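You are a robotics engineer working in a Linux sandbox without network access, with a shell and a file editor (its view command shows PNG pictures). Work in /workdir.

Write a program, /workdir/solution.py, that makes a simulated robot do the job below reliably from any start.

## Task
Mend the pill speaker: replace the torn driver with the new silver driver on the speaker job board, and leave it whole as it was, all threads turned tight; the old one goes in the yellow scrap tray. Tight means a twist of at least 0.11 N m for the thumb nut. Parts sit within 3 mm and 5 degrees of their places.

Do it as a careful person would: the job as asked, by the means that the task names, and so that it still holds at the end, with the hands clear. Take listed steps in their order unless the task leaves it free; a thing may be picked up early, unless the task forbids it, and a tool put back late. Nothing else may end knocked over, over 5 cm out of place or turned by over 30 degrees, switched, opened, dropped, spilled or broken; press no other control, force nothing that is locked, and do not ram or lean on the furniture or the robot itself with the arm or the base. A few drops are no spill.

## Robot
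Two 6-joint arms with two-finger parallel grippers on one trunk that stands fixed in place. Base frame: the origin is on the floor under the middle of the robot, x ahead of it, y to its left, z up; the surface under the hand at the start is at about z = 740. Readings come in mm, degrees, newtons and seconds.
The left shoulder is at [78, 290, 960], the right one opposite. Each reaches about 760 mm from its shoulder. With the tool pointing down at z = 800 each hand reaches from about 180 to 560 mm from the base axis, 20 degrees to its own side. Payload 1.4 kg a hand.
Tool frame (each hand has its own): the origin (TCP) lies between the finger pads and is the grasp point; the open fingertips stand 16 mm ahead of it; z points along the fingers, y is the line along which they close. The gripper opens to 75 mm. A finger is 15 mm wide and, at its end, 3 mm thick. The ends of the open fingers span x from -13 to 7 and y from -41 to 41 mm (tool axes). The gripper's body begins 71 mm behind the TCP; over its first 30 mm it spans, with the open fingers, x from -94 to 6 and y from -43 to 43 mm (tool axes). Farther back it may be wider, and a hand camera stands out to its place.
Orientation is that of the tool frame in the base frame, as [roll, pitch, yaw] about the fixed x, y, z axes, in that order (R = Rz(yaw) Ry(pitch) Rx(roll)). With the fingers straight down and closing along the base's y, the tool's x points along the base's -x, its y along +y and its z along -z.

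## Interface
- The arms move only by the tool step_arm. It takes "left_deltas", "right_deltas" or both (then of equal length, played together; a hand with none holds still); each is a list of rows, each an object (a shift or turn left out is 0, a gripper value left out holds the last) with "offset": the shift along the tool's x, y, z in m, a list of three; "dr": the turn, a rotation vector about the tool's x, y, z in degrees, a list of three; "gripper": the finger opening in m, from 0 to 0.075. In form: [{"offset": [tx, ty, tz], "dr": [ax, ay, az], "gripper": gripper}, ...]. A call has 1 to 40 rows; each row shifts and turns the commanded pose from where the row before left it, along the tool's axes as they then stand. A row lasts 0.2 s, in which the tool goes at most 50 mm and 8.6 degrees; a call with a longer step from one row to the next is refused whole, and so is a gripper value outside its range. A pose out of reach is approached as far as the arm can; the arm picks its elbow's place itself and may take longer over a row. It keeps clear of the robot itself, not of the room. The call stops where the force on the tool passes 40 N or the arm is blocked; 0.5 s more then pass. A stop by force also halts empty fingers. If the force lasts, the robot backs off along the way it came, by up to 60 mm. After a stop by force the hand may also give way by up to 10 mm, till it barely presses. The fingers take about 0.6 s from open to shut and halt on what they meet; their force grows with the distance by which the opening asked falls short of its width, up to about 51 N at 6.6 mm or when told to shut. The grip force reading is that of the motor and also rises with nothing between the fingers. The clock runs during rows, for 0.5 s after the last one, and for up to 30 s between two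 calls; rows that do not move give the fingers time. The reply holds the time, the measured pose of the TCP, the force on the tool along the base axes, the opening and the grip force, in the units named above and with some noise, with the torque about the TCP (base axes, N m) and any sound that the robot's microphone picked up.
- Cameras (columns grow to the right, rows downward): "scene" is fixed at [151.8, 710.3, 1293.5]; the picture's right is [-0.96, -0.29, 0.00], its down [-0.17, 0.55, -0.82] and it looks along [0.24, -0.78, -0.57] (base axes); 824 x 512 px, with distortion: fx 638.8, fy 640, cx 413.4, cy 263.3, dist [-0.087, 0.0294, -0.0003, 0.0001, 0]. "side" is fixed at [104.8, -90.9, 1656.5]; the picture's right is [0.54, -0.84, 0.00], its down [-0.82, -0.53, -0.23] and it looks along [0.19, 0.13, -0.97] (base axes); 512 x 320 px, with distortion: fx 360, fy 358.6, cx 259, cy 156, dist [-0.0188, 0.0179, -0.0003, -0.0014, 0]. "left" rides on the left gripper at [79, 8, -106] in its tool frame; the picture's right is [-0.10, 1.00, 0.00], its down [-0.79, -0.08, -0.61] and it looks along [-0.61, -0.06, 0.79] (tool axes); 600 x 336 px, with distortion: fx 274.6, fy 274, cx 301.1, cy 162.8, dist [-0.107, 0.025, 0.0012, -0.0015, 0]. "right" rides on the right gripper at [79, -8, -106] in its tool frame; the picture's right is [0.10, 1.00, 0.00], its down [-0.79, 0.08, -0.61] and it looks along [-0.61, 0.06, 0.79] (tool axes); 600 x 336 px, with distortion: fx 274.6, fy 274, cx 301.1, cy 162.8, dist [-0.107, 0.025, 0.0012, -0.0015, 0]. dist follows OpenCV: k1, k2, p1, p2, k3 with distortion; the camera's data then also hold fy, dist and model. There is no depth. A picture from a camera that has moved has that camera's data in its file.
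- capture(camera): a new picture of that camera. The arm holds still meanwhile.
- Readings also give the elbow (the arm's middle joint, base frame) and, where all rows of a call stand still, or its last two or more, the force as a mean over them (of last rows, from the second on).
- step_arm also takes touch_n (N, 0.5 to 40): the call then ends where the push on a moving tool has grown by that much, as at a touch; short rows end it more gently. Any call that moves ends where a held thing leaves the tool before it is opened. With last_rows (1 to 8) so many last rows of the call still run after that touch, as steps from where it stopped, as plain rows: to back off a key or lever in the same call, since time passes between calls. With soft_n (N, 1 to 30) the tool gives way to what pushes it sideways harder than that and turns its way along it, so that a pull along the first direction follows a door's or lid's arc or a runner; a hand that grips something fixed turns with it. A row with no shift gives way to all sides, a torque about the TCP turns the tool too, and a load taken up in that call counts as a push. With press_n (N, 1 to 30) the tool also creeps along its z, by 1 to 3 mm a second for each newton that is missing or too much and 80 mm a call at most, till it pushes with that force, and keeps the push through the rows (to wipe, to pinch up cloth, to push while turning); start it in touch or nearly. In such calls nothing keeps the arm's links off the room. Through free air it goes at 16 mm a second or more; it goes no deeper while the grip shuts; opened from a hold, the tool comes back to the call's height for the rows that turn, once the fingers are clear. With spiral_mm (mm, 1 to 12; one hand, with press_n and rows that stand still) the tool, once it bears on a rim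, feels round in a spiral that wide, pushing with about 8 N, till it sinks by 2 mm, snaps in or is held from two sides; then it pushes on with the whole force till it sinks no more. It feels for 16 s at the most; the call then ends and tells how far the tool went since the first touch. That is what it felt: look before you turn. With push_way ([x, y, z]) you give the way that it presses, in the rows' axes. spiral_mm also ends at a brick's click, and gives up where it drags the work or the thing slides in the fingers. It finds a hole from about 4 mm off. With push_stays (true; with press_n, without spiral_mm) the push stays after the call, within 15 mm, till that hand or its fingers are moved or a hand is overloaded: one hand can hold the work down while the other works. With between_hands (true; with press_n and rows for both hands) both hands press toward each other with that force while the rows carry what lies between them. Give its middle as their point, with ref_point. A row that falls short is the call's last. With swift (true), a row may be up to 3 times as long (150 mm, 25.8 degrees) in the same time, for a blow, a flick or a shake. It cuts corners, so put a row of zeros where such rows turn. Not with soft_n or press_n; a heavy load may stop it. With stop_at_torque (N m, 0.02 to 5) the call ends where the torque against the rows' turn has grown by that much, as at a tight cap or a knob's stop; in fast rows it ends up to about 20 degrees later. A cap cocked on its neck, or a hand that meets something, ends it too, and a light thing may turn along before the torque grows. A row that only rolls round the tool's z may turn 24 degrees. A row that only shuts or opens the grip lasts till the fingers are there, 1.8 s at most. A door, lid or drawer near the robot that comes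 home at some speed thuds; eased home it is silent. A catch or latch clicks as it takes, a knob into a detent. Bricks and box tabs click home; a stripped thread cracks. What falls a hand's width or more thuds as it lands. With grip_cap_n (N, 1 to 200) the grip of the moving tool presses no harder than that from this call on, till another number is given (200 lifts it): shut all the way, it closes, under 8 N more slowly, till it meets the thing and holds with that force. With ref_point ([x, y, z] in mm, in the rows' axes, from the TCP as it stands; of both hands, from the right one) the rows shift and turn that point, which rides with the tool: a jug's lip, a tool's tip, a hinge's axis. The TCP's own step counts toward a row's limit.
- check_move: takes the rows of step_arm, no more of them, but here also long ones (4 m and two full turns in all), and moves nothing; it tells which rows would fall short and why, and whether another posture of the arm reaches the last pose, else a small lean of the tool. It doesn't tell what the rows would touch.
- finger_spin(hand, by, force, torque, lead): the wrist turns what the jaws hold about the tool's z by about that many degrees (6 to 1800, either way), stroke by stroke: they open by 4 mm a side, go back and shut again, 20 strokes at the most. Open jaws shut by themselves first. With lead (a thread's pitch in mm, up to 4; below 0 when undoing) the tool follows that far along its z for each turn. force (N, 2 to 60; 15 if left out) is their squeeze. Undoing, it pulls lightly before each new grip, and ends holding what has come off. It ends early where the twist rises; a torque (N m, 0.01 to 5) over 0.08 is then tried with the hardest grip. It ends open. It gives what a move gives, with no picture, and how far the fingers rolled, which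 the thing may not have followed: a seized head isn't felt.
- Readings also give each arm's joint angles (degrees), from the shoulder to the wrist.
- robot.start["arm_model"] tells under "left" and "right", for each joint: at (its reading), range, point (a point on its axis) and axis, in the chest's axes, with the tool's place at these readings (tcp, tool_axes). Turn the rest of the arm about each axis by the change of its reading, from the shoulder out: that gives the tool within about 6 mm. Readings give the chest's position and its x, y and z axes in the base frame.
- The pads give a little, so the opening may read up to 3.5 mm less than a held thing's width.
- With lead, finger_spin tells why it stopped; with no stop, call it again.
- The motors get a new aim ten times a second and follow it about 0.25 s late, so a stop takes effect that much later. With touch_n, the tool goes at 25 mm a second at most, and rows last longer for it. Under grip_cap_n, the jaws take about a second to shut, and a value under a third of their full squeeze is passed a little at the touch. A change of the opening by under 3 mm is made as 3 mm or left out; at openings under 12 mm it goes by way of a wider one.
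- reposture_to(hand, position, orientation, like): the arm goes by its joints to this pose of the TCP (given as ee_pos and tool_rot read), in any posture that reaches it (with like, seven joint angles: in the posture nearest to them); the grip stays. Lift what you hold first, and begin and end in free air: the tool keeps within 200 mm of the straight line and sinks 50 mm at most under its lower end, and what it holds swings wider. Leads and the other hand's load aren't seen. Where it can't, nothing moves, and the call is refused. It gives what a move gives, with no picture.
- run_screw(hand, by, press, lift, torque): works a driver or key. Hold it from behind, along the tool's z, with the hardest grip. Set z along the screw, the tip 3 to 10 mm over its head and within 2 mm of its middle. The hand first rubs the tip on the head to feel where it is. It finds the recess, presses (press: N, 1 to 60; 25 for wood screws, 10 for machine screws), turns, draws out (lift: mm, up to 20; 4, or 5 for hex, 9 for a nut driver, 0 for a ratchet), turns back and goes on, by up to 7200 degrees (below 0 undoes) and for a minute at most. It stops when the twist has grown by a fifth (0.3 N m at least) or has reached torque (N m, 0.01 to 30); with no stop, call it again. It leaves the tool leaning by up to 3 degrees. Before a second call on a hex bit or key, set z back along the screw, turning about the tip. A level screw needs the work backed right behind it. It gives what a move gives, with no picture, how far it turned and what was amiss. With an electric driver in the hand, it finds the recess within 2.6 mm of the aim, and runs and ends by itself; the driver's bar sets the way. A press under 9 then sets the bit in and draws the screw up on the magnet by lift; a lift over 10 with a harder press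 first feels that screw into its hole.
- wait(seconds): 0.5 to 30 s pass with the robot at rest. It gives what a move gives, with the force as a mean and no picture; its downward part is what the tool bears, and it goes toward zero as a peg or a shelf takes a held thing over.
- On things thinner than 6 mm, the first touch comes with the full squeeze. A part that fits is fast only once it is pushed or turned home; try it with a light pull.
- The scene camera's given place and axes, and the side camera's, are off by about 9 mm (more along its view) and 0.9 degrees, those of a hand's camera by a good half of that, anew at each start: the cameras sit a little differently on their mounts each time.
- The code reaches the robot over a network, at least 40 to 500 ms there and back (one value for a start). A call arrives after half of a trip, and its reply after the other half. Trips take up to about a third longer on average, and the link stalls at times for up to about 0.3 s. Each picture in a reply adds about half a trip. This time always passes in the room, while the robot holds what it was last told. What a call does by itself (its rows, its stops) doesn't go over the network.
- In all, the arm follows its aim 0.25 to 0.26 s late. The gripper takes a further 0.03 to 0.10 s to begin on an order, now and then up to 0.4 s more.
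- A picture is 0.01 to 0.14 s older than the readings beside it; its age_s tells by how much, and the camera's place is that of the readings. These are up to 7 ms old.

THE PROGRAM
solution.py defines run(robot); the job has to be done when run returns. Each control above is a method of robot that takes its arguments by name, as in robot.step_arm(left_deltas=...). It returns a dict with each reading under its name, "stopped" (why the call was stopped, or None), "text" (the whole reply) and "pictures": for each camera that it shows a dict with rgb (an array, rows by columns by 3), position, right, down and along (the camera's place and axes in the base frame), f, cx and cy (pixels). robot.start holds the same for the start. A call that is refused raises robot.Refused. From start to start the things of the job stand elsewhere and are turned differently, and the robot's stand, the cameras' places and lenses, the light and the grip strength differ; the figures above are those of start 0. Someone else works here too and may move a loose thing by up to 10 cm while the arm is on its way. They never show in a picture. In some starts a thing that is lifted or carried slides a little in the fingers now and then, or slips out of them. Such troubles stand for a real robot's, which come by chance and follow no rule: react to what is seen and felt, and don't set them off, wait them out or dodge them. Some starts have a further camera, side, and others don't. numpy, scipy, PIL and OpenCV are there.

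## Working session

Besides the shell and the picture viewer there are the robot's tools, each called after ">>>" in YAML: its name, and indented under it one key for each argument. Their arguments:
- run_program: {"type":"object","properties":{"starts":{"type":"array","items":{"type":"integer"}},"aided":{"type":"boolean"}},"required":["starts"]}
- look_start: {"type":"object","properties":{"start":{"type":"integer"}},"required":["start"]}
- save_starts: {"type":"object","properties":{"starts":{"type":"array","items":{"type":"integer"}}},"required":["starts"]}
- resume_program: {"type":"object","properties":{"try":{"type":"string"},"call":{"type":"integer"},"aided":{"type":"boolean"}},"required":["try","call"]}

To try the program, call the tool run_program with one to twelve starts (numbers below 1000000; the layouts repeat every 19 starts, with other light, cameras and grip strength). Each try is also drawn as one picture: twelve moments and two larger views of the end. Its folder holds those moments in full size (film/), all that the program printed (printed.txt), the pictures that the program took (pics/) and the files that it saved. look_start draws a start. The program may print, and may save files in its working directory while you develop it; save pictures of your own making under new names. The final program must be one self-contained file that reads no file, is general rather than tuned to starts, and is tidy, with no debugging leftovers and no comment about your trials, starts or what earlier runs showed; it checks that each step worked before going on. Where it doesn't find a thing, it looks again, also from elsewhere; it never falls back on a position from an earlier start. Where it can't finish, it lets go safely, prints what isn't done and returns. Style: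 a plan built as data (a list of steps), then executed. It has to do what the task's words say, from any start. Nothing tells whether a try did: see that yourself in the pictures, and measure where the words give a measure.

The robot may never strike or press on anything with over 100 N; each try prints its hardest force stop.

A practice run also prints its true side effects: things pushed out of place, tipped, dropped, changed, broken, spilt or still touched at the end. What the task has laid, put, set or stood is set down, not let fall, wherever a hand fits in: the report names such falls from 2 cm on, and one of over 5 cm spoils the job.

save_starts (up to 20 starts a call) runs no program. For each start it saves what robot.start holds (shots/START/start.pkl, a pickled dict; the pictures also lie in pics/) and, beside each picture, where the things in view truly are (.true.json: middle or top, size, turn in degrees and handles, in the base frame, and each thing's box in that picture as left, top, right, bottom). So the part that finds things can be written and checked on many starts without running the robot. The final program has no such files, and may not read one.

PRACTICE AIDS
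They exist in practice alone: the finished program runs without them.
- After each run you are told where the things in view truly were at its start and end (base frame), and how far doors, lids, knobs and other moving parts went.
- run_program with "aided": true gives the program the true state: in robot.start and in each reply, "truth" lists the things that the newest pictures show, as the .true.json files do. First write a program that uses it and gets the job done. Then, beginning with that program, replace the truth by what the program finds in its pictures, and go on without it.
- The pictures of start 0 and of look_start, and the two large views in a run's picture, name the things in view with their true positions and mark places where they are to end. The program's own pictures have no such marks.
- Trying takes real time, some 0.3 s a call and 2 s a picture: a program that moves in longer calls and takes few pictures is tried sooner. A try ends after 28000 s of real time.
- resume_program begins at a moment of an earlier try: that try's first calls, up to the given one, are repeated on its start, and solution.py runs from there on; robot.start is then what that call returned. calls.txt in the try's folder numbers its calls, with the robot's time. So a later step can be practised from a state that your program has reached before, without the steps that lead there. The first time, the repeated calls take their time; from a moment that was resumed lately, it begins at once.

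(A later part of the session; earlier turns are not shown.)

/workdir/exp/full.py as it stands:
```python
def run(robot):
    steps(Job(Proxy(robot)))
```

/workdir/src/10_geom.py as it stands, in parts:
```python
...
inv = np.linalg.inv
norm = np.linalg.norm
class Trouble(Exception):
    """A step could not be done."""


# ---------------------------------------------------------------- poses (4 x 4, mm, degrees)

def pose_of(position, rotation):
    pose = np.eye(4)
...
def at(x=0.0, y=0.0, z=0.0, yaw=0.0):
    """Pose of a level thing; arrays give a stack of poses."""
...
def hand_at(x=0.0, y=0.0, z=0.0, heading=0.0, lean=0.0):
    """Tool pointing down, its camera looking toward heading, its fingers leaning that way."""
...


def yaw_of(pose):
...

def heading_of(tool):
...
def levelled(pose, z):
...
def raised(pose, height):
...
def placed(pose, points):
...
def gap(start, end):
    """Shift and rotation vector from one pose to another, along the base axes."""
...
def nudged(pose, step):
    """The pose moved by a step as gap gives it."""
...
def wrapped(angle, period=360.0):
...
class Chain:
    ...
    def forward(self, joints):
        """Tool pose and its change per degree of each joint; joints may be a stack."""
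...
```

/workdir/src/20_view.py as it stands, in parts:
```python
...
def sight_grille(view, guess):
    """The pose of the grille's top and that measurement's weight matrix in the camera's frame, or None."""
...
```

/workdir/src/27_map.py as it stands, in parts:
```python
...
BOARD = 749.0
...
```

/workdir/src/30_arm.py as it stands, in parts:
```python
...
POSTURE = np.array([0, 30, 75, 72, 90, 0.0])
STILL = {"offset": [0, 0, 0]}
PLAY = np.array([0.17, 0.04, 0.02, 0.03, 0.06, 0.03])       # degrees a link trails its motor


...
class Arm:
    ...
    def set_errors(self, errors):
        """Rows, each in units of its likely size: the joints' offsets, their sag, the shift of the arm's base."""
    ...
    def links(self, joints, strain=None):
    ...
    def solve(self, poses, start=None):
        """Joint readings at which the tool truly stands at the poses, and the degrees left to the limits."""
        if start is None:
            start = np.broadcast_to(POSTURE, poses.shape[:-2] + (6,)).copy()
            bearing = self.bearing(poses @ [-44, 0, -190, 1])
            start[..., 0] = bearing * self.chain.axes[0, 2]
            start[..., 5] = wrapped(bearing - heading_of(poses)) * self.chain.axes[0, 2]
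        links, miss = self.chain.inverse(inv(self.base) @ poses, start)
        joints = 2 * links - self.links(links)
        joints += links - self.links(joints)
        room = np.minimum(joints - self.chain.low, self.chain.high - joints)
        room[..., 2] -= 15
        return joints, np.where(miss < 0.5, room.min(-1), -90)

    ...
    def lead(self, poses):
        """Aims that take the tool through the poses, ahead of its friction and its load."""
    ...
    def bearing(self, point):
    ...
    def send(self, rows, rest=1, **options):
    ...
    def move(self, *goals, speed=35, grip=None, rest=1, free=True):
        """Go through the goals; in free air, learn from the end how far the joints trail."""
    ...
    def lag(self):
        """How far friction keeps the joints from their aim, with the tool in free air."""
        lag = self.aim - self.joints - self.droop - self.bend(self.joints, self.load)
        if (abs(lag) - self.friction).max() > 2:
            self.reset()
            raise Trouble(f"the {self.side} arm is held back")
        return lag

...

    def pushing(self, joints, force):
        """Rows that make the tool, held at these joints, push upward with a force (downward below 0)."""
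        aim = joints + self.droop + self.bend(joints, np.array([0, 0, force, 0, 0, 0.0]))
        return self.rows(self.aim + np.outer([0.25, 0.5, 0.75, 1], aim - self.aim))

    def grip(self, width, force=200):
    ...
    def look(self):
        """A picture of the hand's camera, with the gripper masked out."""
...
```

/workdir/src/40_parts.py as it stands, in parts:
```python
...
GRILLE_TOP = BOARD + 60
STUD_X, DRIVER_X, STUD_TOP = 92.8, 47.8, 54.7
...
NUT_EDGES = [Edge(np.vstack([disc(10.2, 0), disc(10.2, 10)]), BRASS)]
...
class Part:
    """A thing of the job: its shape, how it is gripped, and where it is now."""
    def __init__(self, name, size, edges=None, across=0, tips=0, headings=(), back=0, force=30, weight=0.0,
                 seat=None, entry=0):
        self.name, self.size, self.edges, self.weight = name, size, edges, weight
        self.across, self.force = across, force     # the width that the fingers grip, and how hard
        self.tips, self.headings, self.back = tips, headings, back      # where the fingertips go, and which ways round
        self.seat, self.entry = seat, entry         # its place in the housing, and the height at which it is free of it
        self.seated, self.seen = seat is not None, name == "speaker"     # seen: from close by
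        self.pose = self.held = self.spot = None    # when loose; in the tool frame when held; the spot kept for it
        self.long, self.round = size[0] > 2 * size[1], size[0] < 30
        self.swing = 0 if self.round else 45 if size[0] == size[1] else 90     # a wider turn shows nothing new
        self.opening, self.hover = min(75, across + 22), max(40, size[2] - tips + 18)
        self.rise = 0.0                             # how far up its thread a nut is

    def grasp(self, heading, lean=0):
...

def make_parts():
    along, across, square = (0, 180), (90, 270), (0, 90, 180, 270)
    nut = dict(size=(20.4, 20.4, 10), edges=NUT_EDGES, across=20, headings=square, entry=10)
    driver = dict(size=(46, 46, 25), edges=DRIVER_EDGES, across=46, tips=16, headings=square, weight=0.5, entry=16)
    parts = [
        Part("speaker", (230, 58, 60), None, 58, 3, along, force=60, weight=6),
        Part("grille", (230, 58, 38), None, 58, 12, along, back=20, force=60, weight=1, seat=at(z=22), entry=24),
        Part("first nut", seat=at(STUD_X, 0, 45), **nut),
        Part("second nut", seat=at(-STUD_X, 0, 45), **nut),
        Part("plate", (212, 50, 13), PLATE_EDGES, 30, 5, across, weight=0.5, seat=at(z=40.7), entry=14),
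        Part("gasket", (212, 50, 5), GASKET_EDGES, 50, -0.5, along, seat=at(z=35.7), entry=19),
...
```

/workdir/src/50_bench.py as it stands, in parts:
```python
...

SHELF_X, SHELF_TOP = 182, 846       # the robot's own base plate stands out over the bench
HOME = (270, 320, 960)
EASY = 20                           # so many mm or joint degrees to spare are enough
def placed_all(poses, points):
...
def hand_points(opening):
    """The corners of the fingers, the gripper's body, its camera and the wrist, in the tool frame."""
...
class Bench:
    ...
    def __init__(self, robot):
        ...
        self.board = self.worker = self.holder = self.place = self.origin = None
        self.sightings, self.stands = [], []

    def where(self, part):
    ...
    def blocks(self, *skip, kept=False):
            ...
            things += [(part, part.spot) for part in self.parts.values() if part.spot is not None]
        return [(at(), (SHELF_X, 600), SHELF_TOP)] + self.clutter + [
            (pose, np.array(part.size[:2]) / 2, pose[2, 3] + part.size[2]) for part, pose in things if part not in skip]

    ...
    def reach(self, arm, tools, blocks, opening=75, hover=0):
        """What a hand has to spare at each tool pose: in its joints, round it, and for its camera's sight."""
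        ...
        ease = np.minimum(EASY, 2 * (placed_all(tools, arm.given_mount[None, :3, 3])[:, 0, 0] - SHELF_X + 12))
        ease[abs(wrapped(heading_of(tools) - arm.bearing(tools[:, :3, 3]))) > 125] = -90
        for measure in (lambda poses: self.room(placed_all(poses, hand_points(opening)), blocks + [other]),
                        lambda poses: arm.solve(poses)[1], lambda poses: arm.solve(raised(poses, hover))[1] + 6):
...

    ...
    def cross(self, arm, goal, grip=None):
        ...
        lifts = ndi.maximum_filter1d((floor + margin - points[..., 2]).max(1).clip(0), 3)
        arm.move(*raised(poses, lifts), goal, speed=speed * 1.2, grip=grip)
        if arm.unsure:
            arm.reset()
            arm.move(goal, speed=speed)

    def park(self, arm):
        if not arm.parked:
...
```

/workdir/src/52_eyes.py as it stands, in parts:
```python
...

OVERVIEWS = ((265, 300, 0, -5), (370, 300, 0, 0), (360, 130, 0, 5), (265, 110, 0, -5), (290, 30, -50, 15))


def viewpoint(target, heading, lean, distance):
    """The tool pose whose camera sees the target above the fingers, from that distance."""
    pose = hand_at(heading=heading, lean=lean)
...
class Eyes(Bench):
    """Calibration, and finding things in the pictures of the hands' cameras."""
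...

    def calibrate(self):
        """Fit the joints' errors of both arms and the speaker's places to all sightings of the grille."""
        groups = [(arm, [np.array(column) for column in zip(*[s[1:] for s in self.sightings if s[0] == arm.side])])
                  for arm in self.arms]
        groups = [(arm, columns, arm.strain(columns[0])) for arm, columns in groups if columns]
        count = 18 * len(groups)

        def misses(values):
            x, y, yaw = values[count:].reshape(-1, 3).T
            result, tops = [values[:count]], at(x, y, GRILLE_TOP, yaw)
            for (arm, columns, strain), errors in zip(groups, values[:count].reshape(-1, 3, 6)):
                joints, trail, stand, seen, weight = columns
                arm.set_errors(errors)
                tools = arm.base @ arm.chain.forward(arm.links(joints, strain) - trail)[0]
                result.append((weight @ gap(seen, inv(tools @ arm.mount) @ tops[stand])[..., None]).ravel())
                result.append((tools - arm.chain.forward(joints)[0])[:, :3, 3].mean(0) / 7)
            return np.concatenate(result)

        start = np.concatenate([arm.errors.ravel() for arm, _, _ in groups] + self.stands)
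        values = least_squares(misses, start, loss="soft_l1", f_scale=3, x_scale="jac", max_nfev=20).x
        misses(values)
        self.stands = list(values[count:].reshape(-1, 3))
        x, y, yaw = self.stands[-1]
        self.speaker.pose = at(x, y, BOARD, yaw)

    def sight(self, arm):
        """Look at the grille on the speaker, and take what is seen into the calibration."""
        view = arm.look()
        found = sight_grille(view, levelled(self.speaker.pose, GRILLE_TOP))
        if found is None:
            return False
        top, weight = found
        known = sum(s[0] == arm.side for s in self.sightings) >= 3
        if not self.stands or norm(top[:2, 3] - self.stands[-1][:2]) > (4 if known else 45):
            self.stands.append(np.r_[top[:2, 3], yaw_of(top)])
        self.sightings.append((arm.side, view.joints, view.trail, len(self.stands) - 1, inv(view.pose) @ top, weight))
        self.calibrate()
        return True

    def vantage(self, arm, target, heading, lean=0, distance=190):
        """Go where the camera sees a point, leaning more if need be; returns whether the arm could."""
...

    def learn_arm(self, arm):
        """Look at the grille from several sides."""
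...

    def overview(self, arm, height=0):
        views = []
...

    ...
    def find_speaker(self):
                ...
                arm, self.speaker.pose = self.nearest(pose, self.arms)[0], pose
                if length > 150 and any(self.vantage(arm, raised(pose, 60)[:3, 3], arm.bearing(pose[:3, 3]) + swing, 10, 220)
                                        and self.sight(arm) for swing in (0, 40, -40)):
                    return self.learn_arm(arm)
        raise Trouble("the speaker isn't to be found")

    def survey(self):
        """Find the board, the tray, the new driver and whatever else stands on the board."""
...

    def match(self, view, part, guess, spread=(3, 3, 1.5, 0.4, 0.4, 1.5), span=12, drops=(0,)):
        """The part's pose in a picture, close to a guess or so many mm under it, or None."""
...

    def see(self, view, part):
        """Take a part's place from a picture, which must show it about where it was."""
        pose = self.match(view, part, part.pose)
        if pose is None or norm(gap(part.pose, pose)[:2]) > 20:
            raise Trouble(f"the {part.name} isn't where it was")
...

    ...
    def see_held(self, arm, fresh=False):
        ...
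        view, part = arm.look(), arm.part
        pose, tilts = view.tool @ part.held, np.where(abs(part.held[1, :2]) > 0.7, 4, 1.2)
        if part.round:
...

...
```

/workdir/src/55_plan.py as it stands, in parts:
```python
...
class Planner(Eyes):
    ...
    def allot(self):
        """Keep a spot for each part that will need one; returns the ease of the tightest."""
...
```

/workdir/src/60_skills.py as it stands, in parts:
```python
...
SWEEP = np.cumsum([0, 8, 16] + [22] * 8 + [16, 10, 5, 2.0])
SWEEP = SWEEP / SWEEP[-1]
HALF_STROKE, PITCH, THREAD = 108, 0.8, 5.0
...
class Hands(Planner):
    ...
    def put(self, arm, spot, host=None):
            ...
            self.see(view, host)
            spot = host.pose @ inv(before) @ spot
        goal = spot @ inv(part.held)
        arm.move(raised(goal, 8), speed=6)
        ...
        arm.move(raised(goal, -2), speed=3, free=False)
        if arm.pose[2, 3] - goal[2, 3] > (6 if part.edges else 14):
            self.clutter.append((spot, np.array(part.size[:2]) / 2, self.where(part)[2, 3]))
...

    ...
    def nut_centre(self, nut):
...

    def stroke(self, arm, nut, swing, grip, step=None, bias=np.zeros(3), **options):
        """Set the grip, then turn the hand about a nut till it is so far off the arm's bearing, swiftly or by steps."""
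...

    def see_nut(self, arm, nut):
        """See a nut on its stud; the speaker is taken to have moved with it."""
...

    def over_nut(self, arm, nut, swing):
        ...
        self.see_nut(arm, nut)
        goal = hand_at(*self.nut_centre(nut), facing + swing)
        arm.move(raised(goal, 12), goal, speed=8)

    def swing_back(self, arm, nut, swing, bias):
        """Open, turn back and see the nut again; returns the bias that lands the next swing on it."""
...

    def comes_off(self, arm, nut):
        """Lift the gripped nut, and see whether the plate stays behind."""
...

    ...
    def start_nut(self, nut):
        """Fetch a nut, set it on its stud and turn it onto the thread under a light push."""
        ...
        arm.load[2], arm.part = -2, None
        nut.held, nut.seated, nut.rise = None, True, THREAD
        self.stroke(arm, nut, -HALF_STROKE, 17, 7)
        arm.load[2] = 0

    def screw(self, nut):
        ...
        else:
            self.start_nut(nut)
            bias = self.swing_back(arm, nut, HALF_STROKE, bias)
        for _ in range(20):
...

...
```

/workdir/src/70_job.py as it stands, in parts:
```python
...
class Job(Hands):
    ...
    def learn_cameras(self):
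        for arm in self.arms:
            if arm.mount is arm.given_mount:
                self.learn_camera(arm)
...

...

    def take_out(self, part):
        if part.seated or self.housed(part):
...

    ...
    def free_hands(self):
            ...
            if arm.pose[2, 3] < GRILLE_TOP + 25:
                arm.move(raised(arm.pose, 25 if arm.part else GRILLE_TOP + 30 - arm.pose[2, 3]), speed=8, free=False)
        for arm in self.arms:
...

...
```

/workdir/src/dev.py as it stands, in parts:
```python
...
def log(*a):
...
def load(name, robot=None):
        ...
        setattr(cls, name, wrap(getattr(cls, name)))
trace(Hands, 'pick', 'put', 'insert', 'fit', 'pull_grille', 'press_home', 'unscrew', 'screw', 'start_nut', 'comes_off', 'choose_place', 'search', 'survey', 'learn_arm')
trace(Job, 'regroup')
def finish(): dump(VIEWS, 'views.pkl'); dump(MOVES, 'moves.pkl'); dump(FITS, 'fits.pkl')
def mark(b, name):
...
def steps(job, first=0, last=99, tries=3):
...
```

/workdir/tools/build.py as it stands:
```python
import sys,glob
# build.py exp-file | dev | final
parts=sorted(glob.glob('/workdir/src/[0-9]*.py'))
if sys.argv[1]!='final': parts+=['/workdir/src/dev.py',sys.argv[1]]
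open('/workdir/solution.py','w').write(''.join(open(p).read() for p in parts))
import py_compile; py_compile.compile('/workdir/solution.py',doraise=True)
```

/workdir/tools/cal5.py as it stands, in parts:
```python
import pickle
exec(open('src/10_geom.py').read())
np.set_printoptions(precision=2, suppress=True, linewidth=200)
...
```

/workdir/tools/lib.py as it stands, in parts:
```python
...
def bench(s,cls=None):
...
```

```bash
cd /workdir; cat > tools/g4.py <<'EOF'
exec(open('tools/g3.py').read().split("if __name__")[0])
P=[];Y=[];K=[];S=[];V=[]
for run,side,poses,vs,bad,text,b in D:
    n=len(bad)
    if bad.any(): n=bad.argmax()+1   # up to the first failure only
    for k in range(1,n):
        P.append(poses[k]);Y.append(bad[k]);K.append('the other arm' in text and bad[k]);S.append(1 if side=='left' else -1);V.append(vs[k])
P,Y,K,S,V=map(np.array,(P,Y,K,S,V))
def dbox(pts,X=182,Z=846):
    dx,dz=pts[...,0]-X,pts[...,2]-Z
    return np.where((dx>0)|(dz>0),np.hypot(dx.clip(0),dz.clip(0)),np.maximum(dx,dz))
body=Y&~K
if __name__=='__main__':
    print(len(P),Y.sum(),K.sum())
    H=hand_points(75); pts=placed_all(P,H); d=dbox(pts)
    print('fail: min d pct',np.percentile(d.min(1)[body],[0,10,50,90,95,98,100]),'ok',np.percentile(d.min(1)[~Y],[0,.1,1,5]))
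    far=body&(d.min(1)>14)
    for v,s,dd,j,p in zip(V[far],S[far],d.min(1)[far],d.argmin(1)[far],P[far]): print(s,v.round()[:5],dd.round(),H[j],'cam',placed(p,[79,0,-106]).round(),'wrist',placed(p,[-44,0,-190]).round())
    print('other')
    for v,s,p in zip(V[K],S[K],P[K]): print(s,v.round()[:5],'cam',placed(p,[79,0,-106]).round(),'wrist',placed(p,[-44,0,-190]).round())
EOF
python tools/g4.py
```

```text
43476 426 36
fail: min d pct [-81.94 -29.23  -9.67  15.44  43.63  70.59 109.98] ok [-54.03 -21.68  -2.39  14.85]
-1 [ 259. -304.  881.   -4.   30.] 68.0 [100.  22. -95.] cam [ 138. -293.  934.] wrist [ 203. -299. 1068.]
1 [181. 121. 901.   4.  37.] 42.0 [ 0.  0. 16.] cam [115. 230. 936.] wrist [ 153.  200. 1077.]
1 [180. 284. 938. -65.  22.] 71.0 [  6.  -40.5  16. ] cam [ 135.  388. 1007.] wrist [ 152.  305. 1130.]
1 [250. 314. 947.  -3.  31.] 110.0 [  6.  -40.5  16. ] cam [128. 302. 996.] wrist [ 190.  295. 1132.]
-1 [ 180. -254.  892. -106.   -2.] 30.0 [ -6.  -40.5  16. ] cam [ 173. -179. 1001.] wrist [ 183. -305. 1080.]
-1 [ 213. -277.  834.  -14.    6.] 21.0 [  5.  -45.5 -12. ] cam [ 125. -253.  930.] wrist [ 238. -253. 1026.]
1 [180. 256. 895.  76.  25.] 27.0 [ 6.  40.5 16. ] cam [105. 167. 957.] wrist [ 139.  237. 1084.]
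1 [210. 399. 881.  -9.  22.] 23.0 [ 6.  40.5 16. ] cam [111. 345. 950.] wrist [ 189.  374. 1073.]
-1 [ 228. -297.  857.  -21.   10.] 30.0 [  5.  -45.5 -12. ] cam [ 135. -273.  947.] wrist [ 232. -317. 1051.]
1 [180. 299. 886. -82.  -0.] 23.0 [ -6.  -40.5  16. ] cam [168. 377. 992.] wrist [ 181.  254. 1076.]
1 [243. 381. 916.  -7.  30.] 74.0 [ 6.  40.5 16. ] cam [127. 346. 968.] wrist [ 188.  365. 1103.]
-1 [ 205. -223.  890.   15.    5.] 22.0 [ 6.  40.5 16. ] cam [ 131. -272.  988.] wrist [ 209. -185. 1081.]
-1 [ 263. -241.  897.  -19.   28.] 85.0 [100. -22. -95.] cam [ 143. -244.  953.] wrist [ 212. -255. 1084.]
1 [180. 312. 911. -51.  14.] 48.0 [  6.  -40.5  16. ] cam [108. 384. 996.] wrist [ 178.  312. 1106.]
1 [181. 321. 945.  80.  10.] 77.0 [ 6.  40.5 16. ] cam [ 166.  226. 1035.] wrist [ 155.  333. 1138.]
-1 [ 193. -268.  926.  -97.   -8.] 58.0 [ -6.  -40.5  16. ] cam [ 171. -207. 1041.] wrist [ 174. -341. 1106.]
1 [261. 355. 923.  -6.  31.] 97.0 [ 6.  40.5 16. ] cam [142. 329. 973.] wrist [ 203.  336. 1108.]
1 [185. 333. 903. -57.  31.] 44.0 [ 0.  0. 16.] cam [104. 425. 952.] wrist [ 157.  391. 1087.]
1 [180. 127. 936.   7.  36.] 70.0 [  6.  -40.5  16. ] cam [ 89. 215. 975.] wrist [ 117.  172. 1115.]
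1 [240. 262. 892.  20.  17.] 58.0 [ 6.  40.5 16. ] cam [134. 253. 971.] wrist [ 226.  270. 1086.]
1 [259. 391. 890.   7.  38.] 55.0 [100.  22. -95.] cam [146. 331. 924.] wrist [ 181.  360. 1066.]
-1 [ 186. -346.  893.  -87.   -0.] 27.0 [ -6.  -40.5  16. ] cam [ 200. -269.  999.] wrist [ 155. -384. 1082.]
-1 [ 223. -261.  867.   -9.    8.] 34.0 [ 6.  40.5 16. ] cam [ 131. -267.  961.] wrist [ 241. -256. 1061.]
1 [190.  -4. 885.  11.  17.] 22.0 [  6.  -40.5  16. ] cam [130.  83. 964.] wrist [ 181.    6. 1080.]
-1 [261.   8. 774.  86.  19.] 20.0 [-49.   49.5 -32. ] cam [347. -58. 849.] wrist [276.  -5. 968.]
-1 [ 263. -352.  902.  -15.   30.] 76.0 [  6.  -40.5  16. ] cam [ 150. -305.  953.] wrist [ 201. -346. 1087.]
1 [190. 387. 908. -11.  37.] 44.0 [ 6.  40.5 16. ] cam [ 71. 343. 944.] wrist [ 114.  364. 1086.]
-1 [269.  30. 814. 116.  -7.] 27.0 [-94. -43. -71.] cam [334.  24. 929.] wrist [203.  38. 998.]
-1 [ 253. -248.  877.  -17.   29.] 65.0 [100.  22. -95.] cam [ 133. -243.  931.] wrist [ 199. -244. 1064.]
-1 [ 241. -290.  875.  -17.   23.] 52.0 [  6.  -40.5  16. ] cam [ 131. -264.  942.] wrist [ 209. -285. 1067.]
1 [180. 329. 908.  52.  17.] 41.0 [ 6.  40.5 16. ] cam [128. 236. 986.] wrist [ 159.  325. 1101.]
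1 [225. 253. 879.  11.  21.] 43.0 [  6.  -40.5  16. ] cam [113. 257. 949.] wrist [ 197.  245. 1072.]
1 [192. 304. 881.  -9.   0.] 19.0 [  6.  -40.5  16. ] cam [114. 314. 987.] wrist [ 236.  298. 1071.]
-1 [ 278. -358.  801. -125.   -5.] 15.0 [-94. -43. -71.] cam [ 328. -311.  914.] wrist [ 227. -393.  986.]
1 [247. 202. 890.   6.  30.] 59.0 [  6.  -40.5  16. ] cam [134. 246. 943.] wrist [ 194.  223. 1077.]
-1 [195.  42. 879.  10.  31.] 16.0 [ 6.  40.5 16. ] cam [172. -78. 929.] wrist [ 186.  -18. 1064.]
1 [208. 287. 891. 118.   1.] 27.0 [ 6.  40.5 16. ] cam [235. 212. 996.] wrist [ 183.  322. 1081.]
1 [247. 249. 858.  14.  21.] 58.0 [  5.  -45.5 -12. ] cam [135. 259. 928.] wrist [ 219.  261. 1050.]
1 [180. 284. 877. -91.  -5.] 15.0 [ 0.  0. 16.] cam [200. 352. 989.] wrist [ 190.  223. 1062.]
-1 [ 187. -211.  892.   10.   14.] 27.0 [ 6.  40.5 16. ] cam [ 111. -280.  975.] wrist [ 179. -209. 1087.]
1 [223. 203. 944. -15.  45.] 84.0 [  6.  -40.5  16. ] cam [132. 297. 962.] wrist [ 151.  279. 1109.]
other
1 [ 197. -146.  822.   39.    0.] cam [ 132. -102.  928.] wrist [ 234. -170. 1012.]
-1 [247. 272. 854.  23.  37.] cam [267. 147. 891.] wrist [ 270.  195. 1032.]
-1 [203. 184. 763. -80.  -1.] cam [127. 199. 870.] wrist [252. 191. 951.]
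1 [ 232. -193.  809.  115.    5.] cam [ 168. -252.  909.] wrist [ 250. -170. 1002.]
-1 [321. 142. 855. 109.  -6.] cam [388. 132. 969.] wrist [ 260.  162. 1039.]
1 [ 214. -216.  842.  114.   -8.] cam [ 164. -255.  958.] wrist [ 263. -166. 1024.]
1 [ 376. -238.  853.   38.   45.] cam [ 255. -189.  872.] wrist [ 280. -199. 1019.]
-1 [221. 145. 832.  13.   0.] cam [211.  66. 938.] wrist [ 226.  188. 1022.]
1 [ 265. -178.  837. -101.    0.] cam [ 342. -162.  943.] wrist [ 222. -187. 1027.]
-1 [ 203.  210.  786. -112.    0.] cam [140. 258. 892.] wrist [238. 183. 976.]
1 [ 297. -171.  839.  -52.   15.] cam [336. -74. 920.] wrist [ 290. -159. 1034.]
-1 [258. 259. 782.  55.  45.] cam [334. 152. 801.] wrist [318. 175. 947.]
1 [ 196. -200.  797.   93.   -2.] cam [ 124. -220.  906.] wrist [ 243. -179.  985.]
-1 [219. 108. 836.  17.  -8.] cam [213.  45. 952.] wrist [ 223.  178. 1018.]
1 [ 300. -174.  830.  -92.   -4.] cam [ 361. -136.  941.] wrist [ 241. -184. 1015.]
-1 [293. 215. 799.  21.  27.] cam [286.  97. 857.] wrist [289. 168. 988.]
-1 [256. 164. 849. 116.   4.] cam [342. 173. 949.] wrist [ 225.  171. 1042.]
-1 [243. 154. 773.  20.   3.] cam [245.  70. 875.] wrist [252. 188. 965.]
1 [ 268. -121.  867.  -27.    1.] cam [266. -40. 971.] wrist [ 264. -162. 1057.]
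1 [ 258. -209.  863.  -85.   22.] cam [ 352. -147.  931.] wrist [ 273. -172. 1054.]
1 [ 361. -185.  879.   48.   42.] cam [ 232. -175.  903.] wrist [ 264. -191. 1048.]
1 [ 231. -216.  813.  -13.   27.] cam [219. -98. 870.] wrist [ 225. -168. 1001.]
-1 [391. 180. 819. -24.  32.] cam [281. 123. 866.] wrist [ 327.  161. 1002.]
-1 [336. 245. 844.  14.  36.] cam [293. 126. 883.] wrist [ 294.  178. 1022.]
1 [ 276. -185.  843.   73.   16.] cam [ 171. -183.  923.] wrist [ 265. -159. 1036.]
-1 [204. 153. 870. -46.  -2.] cam [141. 114. 979.] wrist [ 256.  166. 1058.]
1 [ 262. -154.  795.   20.    8.] cam [190. -93. 888.] wrist [ 261. -177.  988.]
1 [ 304. -188.  845.   53.   24.] cam [ 192. -161.  908.] wrist [ 269. -169. 1035.]
1 [ 351. -180.  768.   70.   45.] cam [ 222. -205.  787.] wrist [ 249. -200.  934.]
-1 [250. 153. 835. -28.   6.] cam [186.  92. 932.] wrist [ 277.  160. 1028.]
-1 [399. 245. 795. -28.  42.] cam [292. 170. 820.] wrist [327. 180. 964.]
-1 [287. 179. 850.  19.  15.] cam [277.  76. 932.] wrist [ 287.  172. 1045.]
-1 [ 229.  201.  829. -105.    0.] cam [163. 245. 935.] wrist [ 265.  176. 1019.]
-1 [315. 185. 864. -30.  22.] cam [216. 130. 933.] wrist [ 283.  180. 1057.]
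1 [ 232. -185.  857.   84.   15.] cam [ 131. -208.  938.] wrist [ 224. -185. 1052.]
-1 [358. 145. 848. -76.  40.] cam [236. 184. 879.] wrist [ 272.  167. 1022.]
```

```bash
cd /workdir; python - <<'EOF'
def sub(p,*pairs):
    s=open(p).read()
    for a,b in zip(pairs[::2],pairs[1::2]):
        assert s.count(a)==1,(p,a,s.count(a)); s=s.replace(a,b)
    open(p,'w').write(s)
def between(p,a,b,new):
    s=open(p).read(); i=s.index(a); j=s.index(b,i); open(p,'w').write(s[:i]+new+s[j:])
open('tools/ed.py','w').write('''def sub(p,*pairs):
    p='/workdir/src/'+p; s=open(p).read()
    for a,b in zip(pairs[::2],pairs[1::2]):
        assert s.count(a)==1,(p,a,s.count(a)); s=s.replace(a,b)
    open(p,'w').write(s)
def between(p,a,b,new):
    p='/workdir/src/'+p; s=open(p).read(); assert s.count(a)==1,(a,s.count(a)); i=s.index(a); j=s.index(b,i) if b else len(s); open(p,'w').write(s[:i]+new+s[j:])
''')
exec(open('tools/ed.py').read())
sub('50_bench.py',
"SHELF_X, SHELF_TOP = 182, 846       # the robot's own base plate stands out over the bench\n",
"SHELF_X = 182                       # the robot's own base plate stands out over the bench this far\n"
"BODY = [(at(), (SHELF_X + 10, 600), 868), (at(78, 290), (60, 60), 1100), (at(78, -290), (60, 60), 1100)]\n",
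"        return [(at(), (SHELF_X, 600), SHELF_TOP)] + self.clutter + [","        return BODY + self.clutter + [",
"        self.sightings, self.stands = [], []\n","        self.sightings, self.stands, self.barred = [], [], []\n",
"""        ease[abs(wrapped(heading_of(tools) - arm.bearing(tools[:, :3, 3]))) > 125] = -90
""","""        ease = np.minimum(ease, arm.sign * placed_all(tools, WRIST[None])[:, 0, 1] + HOME[1] - 165)
        ease[abs(wrapped(heading_of(tools) - arm.bearing(tools[:, :3, 3]))) > 125] = -90
        for pose in (pose for side, pose in self.barred if side == arm.side):
            ease[norm(tools[:, :2, 3] - pose[:2, 3], axis=1) + abs(wrapped(heading_of(tools) - heading_of(pose))) < 45] = -90
""",
"""        arm.move(*raised(poses, lifts), goal, speed=speed * 1.2, grip=grip)
        if arm.unsure:""","""        try:
            arm.move(*raised(poses, lifts), goal, speed=speed * 1.2, grip=grip)
        except Blocked:
            self.barred.append((arm.side, goal))
            raise
        if arm.unsure:""")
sub('10_geom.py','''    """A step could not be done."""
''','''    """A step could not be done."""


class Blocked(Trouble):
    """An arm didn't get where it was sent."""
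''')
sub('30_arm.py',
'raise Trouble(f"the {self.side} arm is held back")','raise Blocked(f"the {self.side} arm is held back")',
'STILL = {"offset": [0, 0, 0]}\n','STILL = {"offset": [0, 0, 0]}\nWRIST = np.array([-44, 0, -190.0])                          # in the tool frame\n',
"bearing = self.bearing(poses @ [-44, 0, -190, 1])","bearing = self.bearing(poses @ np.r_[WRIST, 1])",
"    def pushing(self, joints, force):",'''    def rise(self, height):
        """Go up; at the end of the arm's reach, toward the shoulder too."""
        pose = self.pose
        inward = (self.chain.points[0] - pose[:3, 3])[:2]
        goals = at(*np.outer(inward / norm(inward), [0, 10, 25, 50]), height) @ pose
        self.move(goals[(self.solve(goals)[1] > 0).argmax()], speed=8, free=False)

    def pushing(self, joints, force):''')
between('52_eyes.py','    def calibrate(self):','    def vantage(',
'''    def calibrate(self):
        """Fit the joints' errors and the speaker's places to all sightings of the grille; returns the worst miss."""
        groups = [(arm, [np.array(column) for column in zip(*[s[1:] for s in self.sightings if s[0] == arm.side])])
                  for arm in self.arms]
        groups = [(arm, columns, arm.strain(columns[0])) for arm, columns in groups if columns]
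        count = 18 * len(groups)

        def misses(values):
            x, y, yaw = values[count:].reshape(-1, 3).T
            result, priors, tops = [], [values[:count]], at(x, y, GRILLE_TOP, yaw)
            for (arm, columns, strain), errors in zip(groups, values[:count].reshape(-1, 3, 6)):
                joints, trail, stand, seen, weight = columns
                arm.set_errors(errors)
                tools = arm.base @ arm.chain.forward(arm.links(joints, strain) - trail)[0]
                result.append((weight @ gap(seen, inv(tools @ arm.mount) @ tops[stand])[..., None]).ravel())
                priors.append((tools - arm.chain.forward(joints)[0])[:, :3, 3].mean(0) / 7)
            return np.concatenate(result + priors)

        start = np.concatenate([arm.errors.ravel() for arm, _, _ in groups] + self.stands)
        values = least_squares(misses, start, loss="soft_l1", f_scale=3, x_scale="jac", max_nfev=20).x
        self.stands = list(values[count:].reshape(-1, 3))
        x, y, yaw = self.stands[-1]
        self.speaker.pose = at(x, y, BOARD, yaw)
        return abs(misses(values)[:6 * len(self.sightings)]).max()

    def sight(self, arm, stand):
        """Look at the grille, and take what is seen into the calibration; stand numbers the speaker's place."""
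        view = arm.look()
        found = sight_grille(view, levelled(self.speaker.pose, GRILLE_TOP))
        if found is None:
            return False
        top, weight = found
        if stand == len(self.stands):
            self.stands.append(np.r_[top[:2, 3], yaw_of(top)])
        self.sightings.append((arm.side, view.joints, view.trail, stand, inv(view.pose) @ top, weight))
        if self.calibrate() > 15:
            raise Trouble("the speaker has been moved")
        return True

''')
between('52_eyes.py','    def learn_arm(self, arm):','    def overview(',
'''    def learn_arms(self, *rounds):
        """Look at the grille from several sides while it stands still; each round is an arm and its viewpoints."""
        kept, errors, stand = list(self.sightings), [arm.errors for arm in self.arms], len(self.stands)
        try:
            for arm, viewpoints in rounds:
                seen = 0
                for swing, lean, distance, along in viewpoints:
                    top = self.speaker.pose @ at(z=GRILLE_TOP - BOARD)
                    target = placed(top, [along, 0, 0])
                    heading = arm.bearing(target) + arm.sign * swing
                    if abs(wrapped(heading - yaw_of(top), 180)) < 45:
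                        target = placed(at(*top[:3, 3], heading), [-35, 0, 0])
                    seen += self.vantage(arm, target, heading, lean, distance) and self.sight(arm, stand)
                if seen < (1 if arm.learned else 3):
                    raise Trouble(f"the {arm.side} camera doesn't find the grille")
        except Trouble:
            self.sightings, self.stands = kept, self.stands[:stand]
            for arm, old in zip(self.arms, errors):
                arm.set_errors(old)
            raise
        for arm, _ in rounds:
            arm.learned = True

''')
between('52_eyes.py','                if length > 150 and any(','        raise Trouble("the speaker isn\'t to be found")',
'''                for swing in (0, 40, -40) if length > 150 else ():
                    if self.vantage(arm, raised(pose, 60)[:3, 3], arm.bearing(pose[:3, 3]) + swing, 10, 220):
                        found = self.match(arm.look(), self.speaker, pose)
                        if found is not None:
                            self.speaker.pose = found
                            return self.learn_arms((arm, VIEWPOINTS))
''')
sub('52_eyes.py',
"(290, 30, -50, 15))\n","""(290, 30, -50, 15))
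# swing off the arm's bearing, lean, distance, and the place along the grille
VIEWPOINTS = ((0, 10, 190, 0), (-50, 0, 170, 25), (-80, 15, 190, -25), (-30, 26, 170, 0), (25, -5, 170, -25),
              (80, 0, 175, 20), (55, 22, 200, 0), (-100, -5, 180, 0), (100, -5, 180, 0))
""",
"""        pose = self.match(view, part, part.pose)
        if pose is None or norm""","""        pose = self.match(view, part, levelled(part.pose, BOARD) if part in (self.speaker, self.tray) else part.pose)
        if pose is None or norm""",
"spread=(3, 3, 1.5, 0.4, 0.4, 1.5), span=12","spread=(3, 3, 1.2, 0.4, 0.4, 1.5), span=12",
"pose, tilts = view.tool @ part.held, np.where(abs(part.held[1, :2]) > 0.7, 4, 1.2)",
"pose, tilts = view.tool @ part.held, np.where(abs(part.held[1, :2]) > 0.7, 0.6 if fresh else 4, 1)")
between('70_job.py','        for arm in self.arms:\n            if not arm.learned:','    def take_out(',
'''        first, second = sorted(self.arms, key=lambda arm: not arm.learned)
        if not second.learned:
            self.learn_arms((first, VIEWPOINTS[:5]), (second, VIEWPOINTS), (first, VIEWPOINTS[4:]))
            self.place = self.speaker.pose
            self.survey()
            self.allot()

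''')
sub('70_job.py',"arm.move(raised(arm.pose, 25 if arm.part else GRILLE_TOP + 30 - arm.pose[2, 3]), speed=8, free=False)","arm.rise(25 if arm.part else GRILLE_TOP + 30 - arm.pose[2, 3])")
sub('60_skills.py',
"""            spot = host.pose @ inv(before) @ spot
""","""            spot = levelled(host.pose @ inv(before) @ spot, spot[2, 3])
""",
"(6 if part.edges else 14)","(8 if part.edges else 14)")
between('60_skills.py','    def stroke(self','    def see_nut(',
'''    def stroke(self, arm, nut, swing, grip, end, step=None, **options):
        """Set the grip, then turn the hand about a nut till it is so far off the arm's bearing, swiftly or by steps.

        On its way the hand goes over to the point end, given from the height of the nut's grip."""
        centre = self.nut_centre(nut)
        facing = arm.bearing(centre)
        first = wrapped(heading_of(arm.pose) - facing)
        shares = np.linspace(0, 1, int(abs(swing - first) / step) + 2) if step else SWEEP
        if grip < nut.across:
            nut.rise += PITCH * (swing - first) / 360
        shift = end + [0, 0, self.nut_centre(nut)[2]] - centre
        poses = hand_at(*(centre + np.outer(shares, shift)).T, facing + first + (swing - first) * shares)
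        if arm.solve(poses)[1].min() < -12:
            self.place = None
            raise Trouble(f"the {nut.name} is out of reach")
        rows = [{"gripper": grip / 1000}] + arm.rows(arm.lead(poses)[1:], swift=not step)
        return arm.send(rows, rest=0, **(options if step else {"swift": True}))

''')
between('60_skills.py','    def swing_back(self','    def comes_off(',
'''    def swing_back(self, arm, nut, swing, aims):
        """Open, turn back and see the nut again; trim the aims, so that the next strokes leave it in its place."""
        self.stroke(arm, nut, swing, 36, self.nut_centre(nut) * [1, 1, 0] + aims.landing)
        self.see_nut(arm, nut)
        centre = self.nut_centre(nut)
        aims.landing = np.clip(aims.landing - 0.6 * (arm.pose[:3, 3] - centre), -6, 6)
        aims.end = aims.home + np.clip(aims.end - 0.5 * centre * [1, 1, 0] - 0.5 * aims.home, -7, 7)

''')
EOF
grep -n "bias" src/60_skills.py
```

```text
297:        arm, bias = self.worker, np.array([0, 0, 2.0])
303:            bias = self.swing_back(arm, nut, -HALF_STROKE, bias)
318:        arm, bias, idle = self.worker, np.array([0, 0, 2.0]), [0.1]
323:            bias = self.swing_back(arm, nut, HALF_STROKE, bias)
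333:            bias = self.swing_back(arm, nut, HALF_STROKE, bias)
```

```bash
cd /workdir; python - <<'EOF'
exec(open('tools/ed.py').read())
between('60_skills.py','    def stroke(self','    def see_nut(',
'''    def stroke(self, arm, nut, swing, grip, step=None, **options):
        """Set the grip, then turn the hand about a nut till it is so far off the arm's bearing, swiftly or by steps."""
        centre = self.nut_centre(nut)
        facing = arm.bearing(centre)
        first = wrapped(heading_of(arm.pose) - facing)
        shares = np.linspace(0, 1, int(abs(swing - first) / step) + 2) if step else SWEEP
        if grip < nut.across:
            nut.rise += PITCH * (swing - first) / 360
            end = np.r_[nut.home - nut.walk, self.nut_centre(nut)[2]]
        else:
            end = centre + nut.landing
        poses = hand_at(*(centre + np.outer(shares, end - centre)).T, facing + first + (swing - first) * shares)
        if arm.solve(poses)[1].min() < -12:
            self.place = None
            raise Trouble(f"the {nut.name} is out of reach")
        rows = [{"gripper": grip / 1000}] + arm.rows(arm.lead(poses)[1:], swift=not step)
        return arm.send(rows, rest=0, **(options if step else {"swift": True}))

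''')
between('60_skills.py','    def swing_back(self','    def comes_off(',
'''    def swing_back(self, arm, nut, swing):
        """Open, turn back and see the nut again; learn from it how to land on the nut and leave it in its place."""
        self.stroke(arm, nut, swing, 36)
        self.see_nut(arm, nut)
        centre = self.nut_centre(nut)
        nut.landing = np.clip(nut.landing - 0.6 * (arm.pose[:3, 3] - centre), -6, 6)
        nut.walk = np.clip(nut.walk + 0.4 * (centre[:2] - nut.home), -7, 7)

''')
sub('60_skills.py',
"        arm, bias = self.worker, np.array([0, 0, 2.0])\n","        arm = self.worker\n",
"bias = self.swing_back(arm, nut, -HALF_STROKE, bias)","self.swing_back(arm, nut, -HALF_STROKE)",
"arm, bias, idle = self.worker, np.array([0, 0, 2.0]), [0.1]","arm, idle = self.worker, [0.1]",
"""            self.start_nut(nut)
            bias = self.swing_back(arm, nut, HALF_STROKE, bias)""","""            self.start_nut(nut)
            self.swing_back(arm, nut, HALF_STROKE)""",
"            bias = self.swing_back(arm, nut, HALF_STROKE, bias)\n        raise","            self.swing_back(arm, nut, HALF_STROKE)\n        raise",
"""        goal = hand_at(*self.nut_centre(nut), facing + swing)
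""","""        goal = hand_at(*self.nut_centre(nut), facing + swing)
        nut.begin(goal)
""",
"""        nut.held, nut.seated, nut.rise = None, True, THREAD
""","""        nut.held, nut.seated, nut.rise = None, True, THREAD
        nut.begin(self.where(nut))
""")
sub('40_parts.py',
"        self.rise = 0.0                             # how far up its thread a nut is\n","",
'''def make_parts():
    along, across, square = (0, 180), (90, 270), (0, 90, 180, 270)
    nut = dict(size=(20.4, 20.4, 10), edges=NUT_EDGES, across=20, headings=square, entry=10)
''','''class Nut(Part):
    """A thumb nut, and what is learned while it is turned."""

    def __init__(self, name, x):
        super().__init__(name, (20.4, 20.4, 10), NUT_EDGES, 20, 0, (0, 90, 180, 270), seat=at(x, 0, 45), entry=10)
        self.rise = 0.0     # how far up its stud it is
        self.begin(at())

    def begin(self, pose):
        """Keep where the nut is to stay, and start anew on how far a stroke drags it and how a back swing lands."""
        self.home, self.walk, self.landing = pose[:2, 3], np.zeros(2), np.array([0, 0, 2.0])


def make_parts():
    along, across, square = (0, 180), (90, 270), (0, 90, 180, 270)
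''',
'''        Part("first nut", seat=at(STUD_X, 0, 45), **nut),
        Part("second nut", seat=at(-STUD_X, 0, 45), **nut),
''','''        Nut("first nut", STUD_X),
        Nut("second nut", -STUD_X),
''')
sub('dev.py',"'learn_arm')","'learn_arms')",
"def finish():","""_calibrate = Eyes.calibrate
def calibrate(self):
    r = _calibrate(self)
    if isinstance(self.robot, Proxy): log('      c%d cal %s n%d worst %.1f' % (self.robot.calls, self.sightings[-1][0][0], len(self.sightings), r), self.stands[-1])
    return r
Eyes.calibrate = calibrate
def finish():""")
EOF
cat > tools/g5.py <<'EOF'
exec(open('tools/g4.py').read().split("if __name__")[0])
b=bench(0); E=np.zeros(len(P))
for arm,sg in ((b.left,1),(b.right,-1)): E[S==sg]=b.reach(arm,P[S==sg],BODY)
print('fail passed',(E[Y]>0).sum(),'of',Y.sum(),np.sort(E[Y])[-8:],'ok kept',(E[~Y]>0).mean())
for v in V[Y&(E>0)]: print(v.round())
EOF
python tools/g5.py; (python tools/t24.py 0 1 2 3 4 5 6 7 8 > tmp/o1.txt 2>&1 &  python tools/t24.py 9 10 11 12 13 14 15 16 17 18 > tmp/o2.txt 2>&1; wait); cat tmp/o1.txt tmp/o2.txt
```

```text
0 27.6s move [-32.  46.   5.] carry 20 pull 20 allot 16 left torn:l20 new :l11
1 26.9s move [-33.  84. -42.] carry 16 pull 15 allot 13 left torn:relay new :l12
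2 52.4s move [-68.  95.  12.] carry 20 pull 20 allot 17 left torn:relay new :l14
3 20.3s move [-33.  36. -37.] carry 10 pull 17 allot 15 left torn:relay new :l20
4 16.7s move [-205.  156.    5.] carry 16 pull 20 allot 15 left torn:relay new :l19
5 8.9s move [-49.  11.  -8.] carry 20 pull 20 allot 20 left torn:l16 new :l20
6 20.1s move [-30.  17.  -3.] carry 20 pull 15 allot 19 left torn:relay new :l12
7 27.3s move [0. 0. 0.] carry 20 pull 20 allot 4 left torn:l20 new :l20
8 32.3s move [ -41. -130.  -10.] carry 16 pull 20 allot 10 right torn:r20 new :relay
9 14.6s move [-79.  65.   6.] carry 20 pull 20 allot 20 left torn:l20 new :l20
10 24.6s move [ -38. -341.  -25.] carry 20 pull 20 allot 17 left torn:l8 new :l13
11 3.7s move [-11.  14. -10.] carry 20 pull 20 allot 19 left torn:relay new :l20
12 16.5s move [-54. 109.  -3.] carry 20 pull 20 allot 20 left torn:l20 new :l9
13 9.1s move [  6.  26. -11.] carry 20 pull 20 allot 20 left torn:l20 new :l20
14 23.7s move [-83. -52. -12.] carry 9 pull 20 allot 15 left torn:l20 new :l12
15 7.5s move [-41.  31. -20.] carry 20 pull 20 allot 20 left torn:relay new :l20
16 3.4s move [171. -38.  -6.] carry 16 pull 20 allot 18 left torn:l19 new :l12
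17 41.1s move [-49. 144.  15.] carry 13 pull 20 allot 20 left torn:relay new :l20
18 17.0s move [-14. -17. -16.] carry 20 pull 20 allot 20 left torn:l20 new :l20Traceback (most recent call last):
  File "/workdir/tools/g5.py", line 1, in <module>
    exec(open('tools/g4.py').read().split("if __name__")[0])
    ~~~~^^^^^^^^^^^^^^^^^^^^^^^^^^^^^^^^^^^^^^^^^^^^^^^^^^^^
  File "<string>", line 1
    exec(open('tools/g3.py').read().split("
                                          ^
SyntaxError: unterminated string literal (detected at line 1)
```

```bash
cd /workdir; sed -i '1s/.*/exec(open("tools\/g4.py").read().rsplit("if __name__",1)[0])/' tools/g5.py; python tools/g5.py
cat > tools/t27.py <<'EOF'
exec(open('tools/lib.py').read())
for s in (0,5,11,18):
    b=load('runs/030_start%d/s03.pkl'%s); print(s,len(b.sightings),b.calibrate())
    if s in (0,5):
        b=load('runs/030_start%d/s04.pkl'%s); print(s,len(b.sightings),b.calibrate())
b=load('runs/030_start11/end.pkl'); print(len(b.sightings),b.calibrate())
b=load('runs/030_start0/s03.pkl')
for d in (5,10,20,40):
  for first in (2,5):
    b=load('runs/030_start0/s03.pkl')
    S=b.sightings
    for k in range(first,len(S)):
        s=list(S[k]); s[4]=nudged(s[4],np.array([d,0,0,0,0,0.])); S[k]=tuple(s)
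    print(d,first,b.calibrate())
EOF
python tools/t27.py
```

```text
fail passed 4 of 426 [-90.   -90.   -90.   -90.     0.59   3.74  10.06  10.61] ok kept 0.878397212543554
[261.   8. 774.  86.  19.   0.]
[269.  30. 814. 116.  -7.  -0.]
[208. 287. 891. 118.   1.   3.]
[264.  27. 812.  80.  -8.  -2.]
0 8 2.5196913896477517
0 15 2.5196824992977893
5 8 1.0702021762716336
5 11 1.3315365772240053
11 8 2.0333552555717267
18 8 1.8505294491362965
14 5.044210779348255
5 2 12.029361545702175
5 5 9.631916699837408
10 2 24.433823929745873
10 5 21.93488617407154
20 2 49.42752257915737
20 5 46.89061478662438
40 2 99.44343475683128
40 5 96.86449430567168
```

```bash
cd /workdir; python tools/build.py exp/full.py
```

```text
(no output)
```

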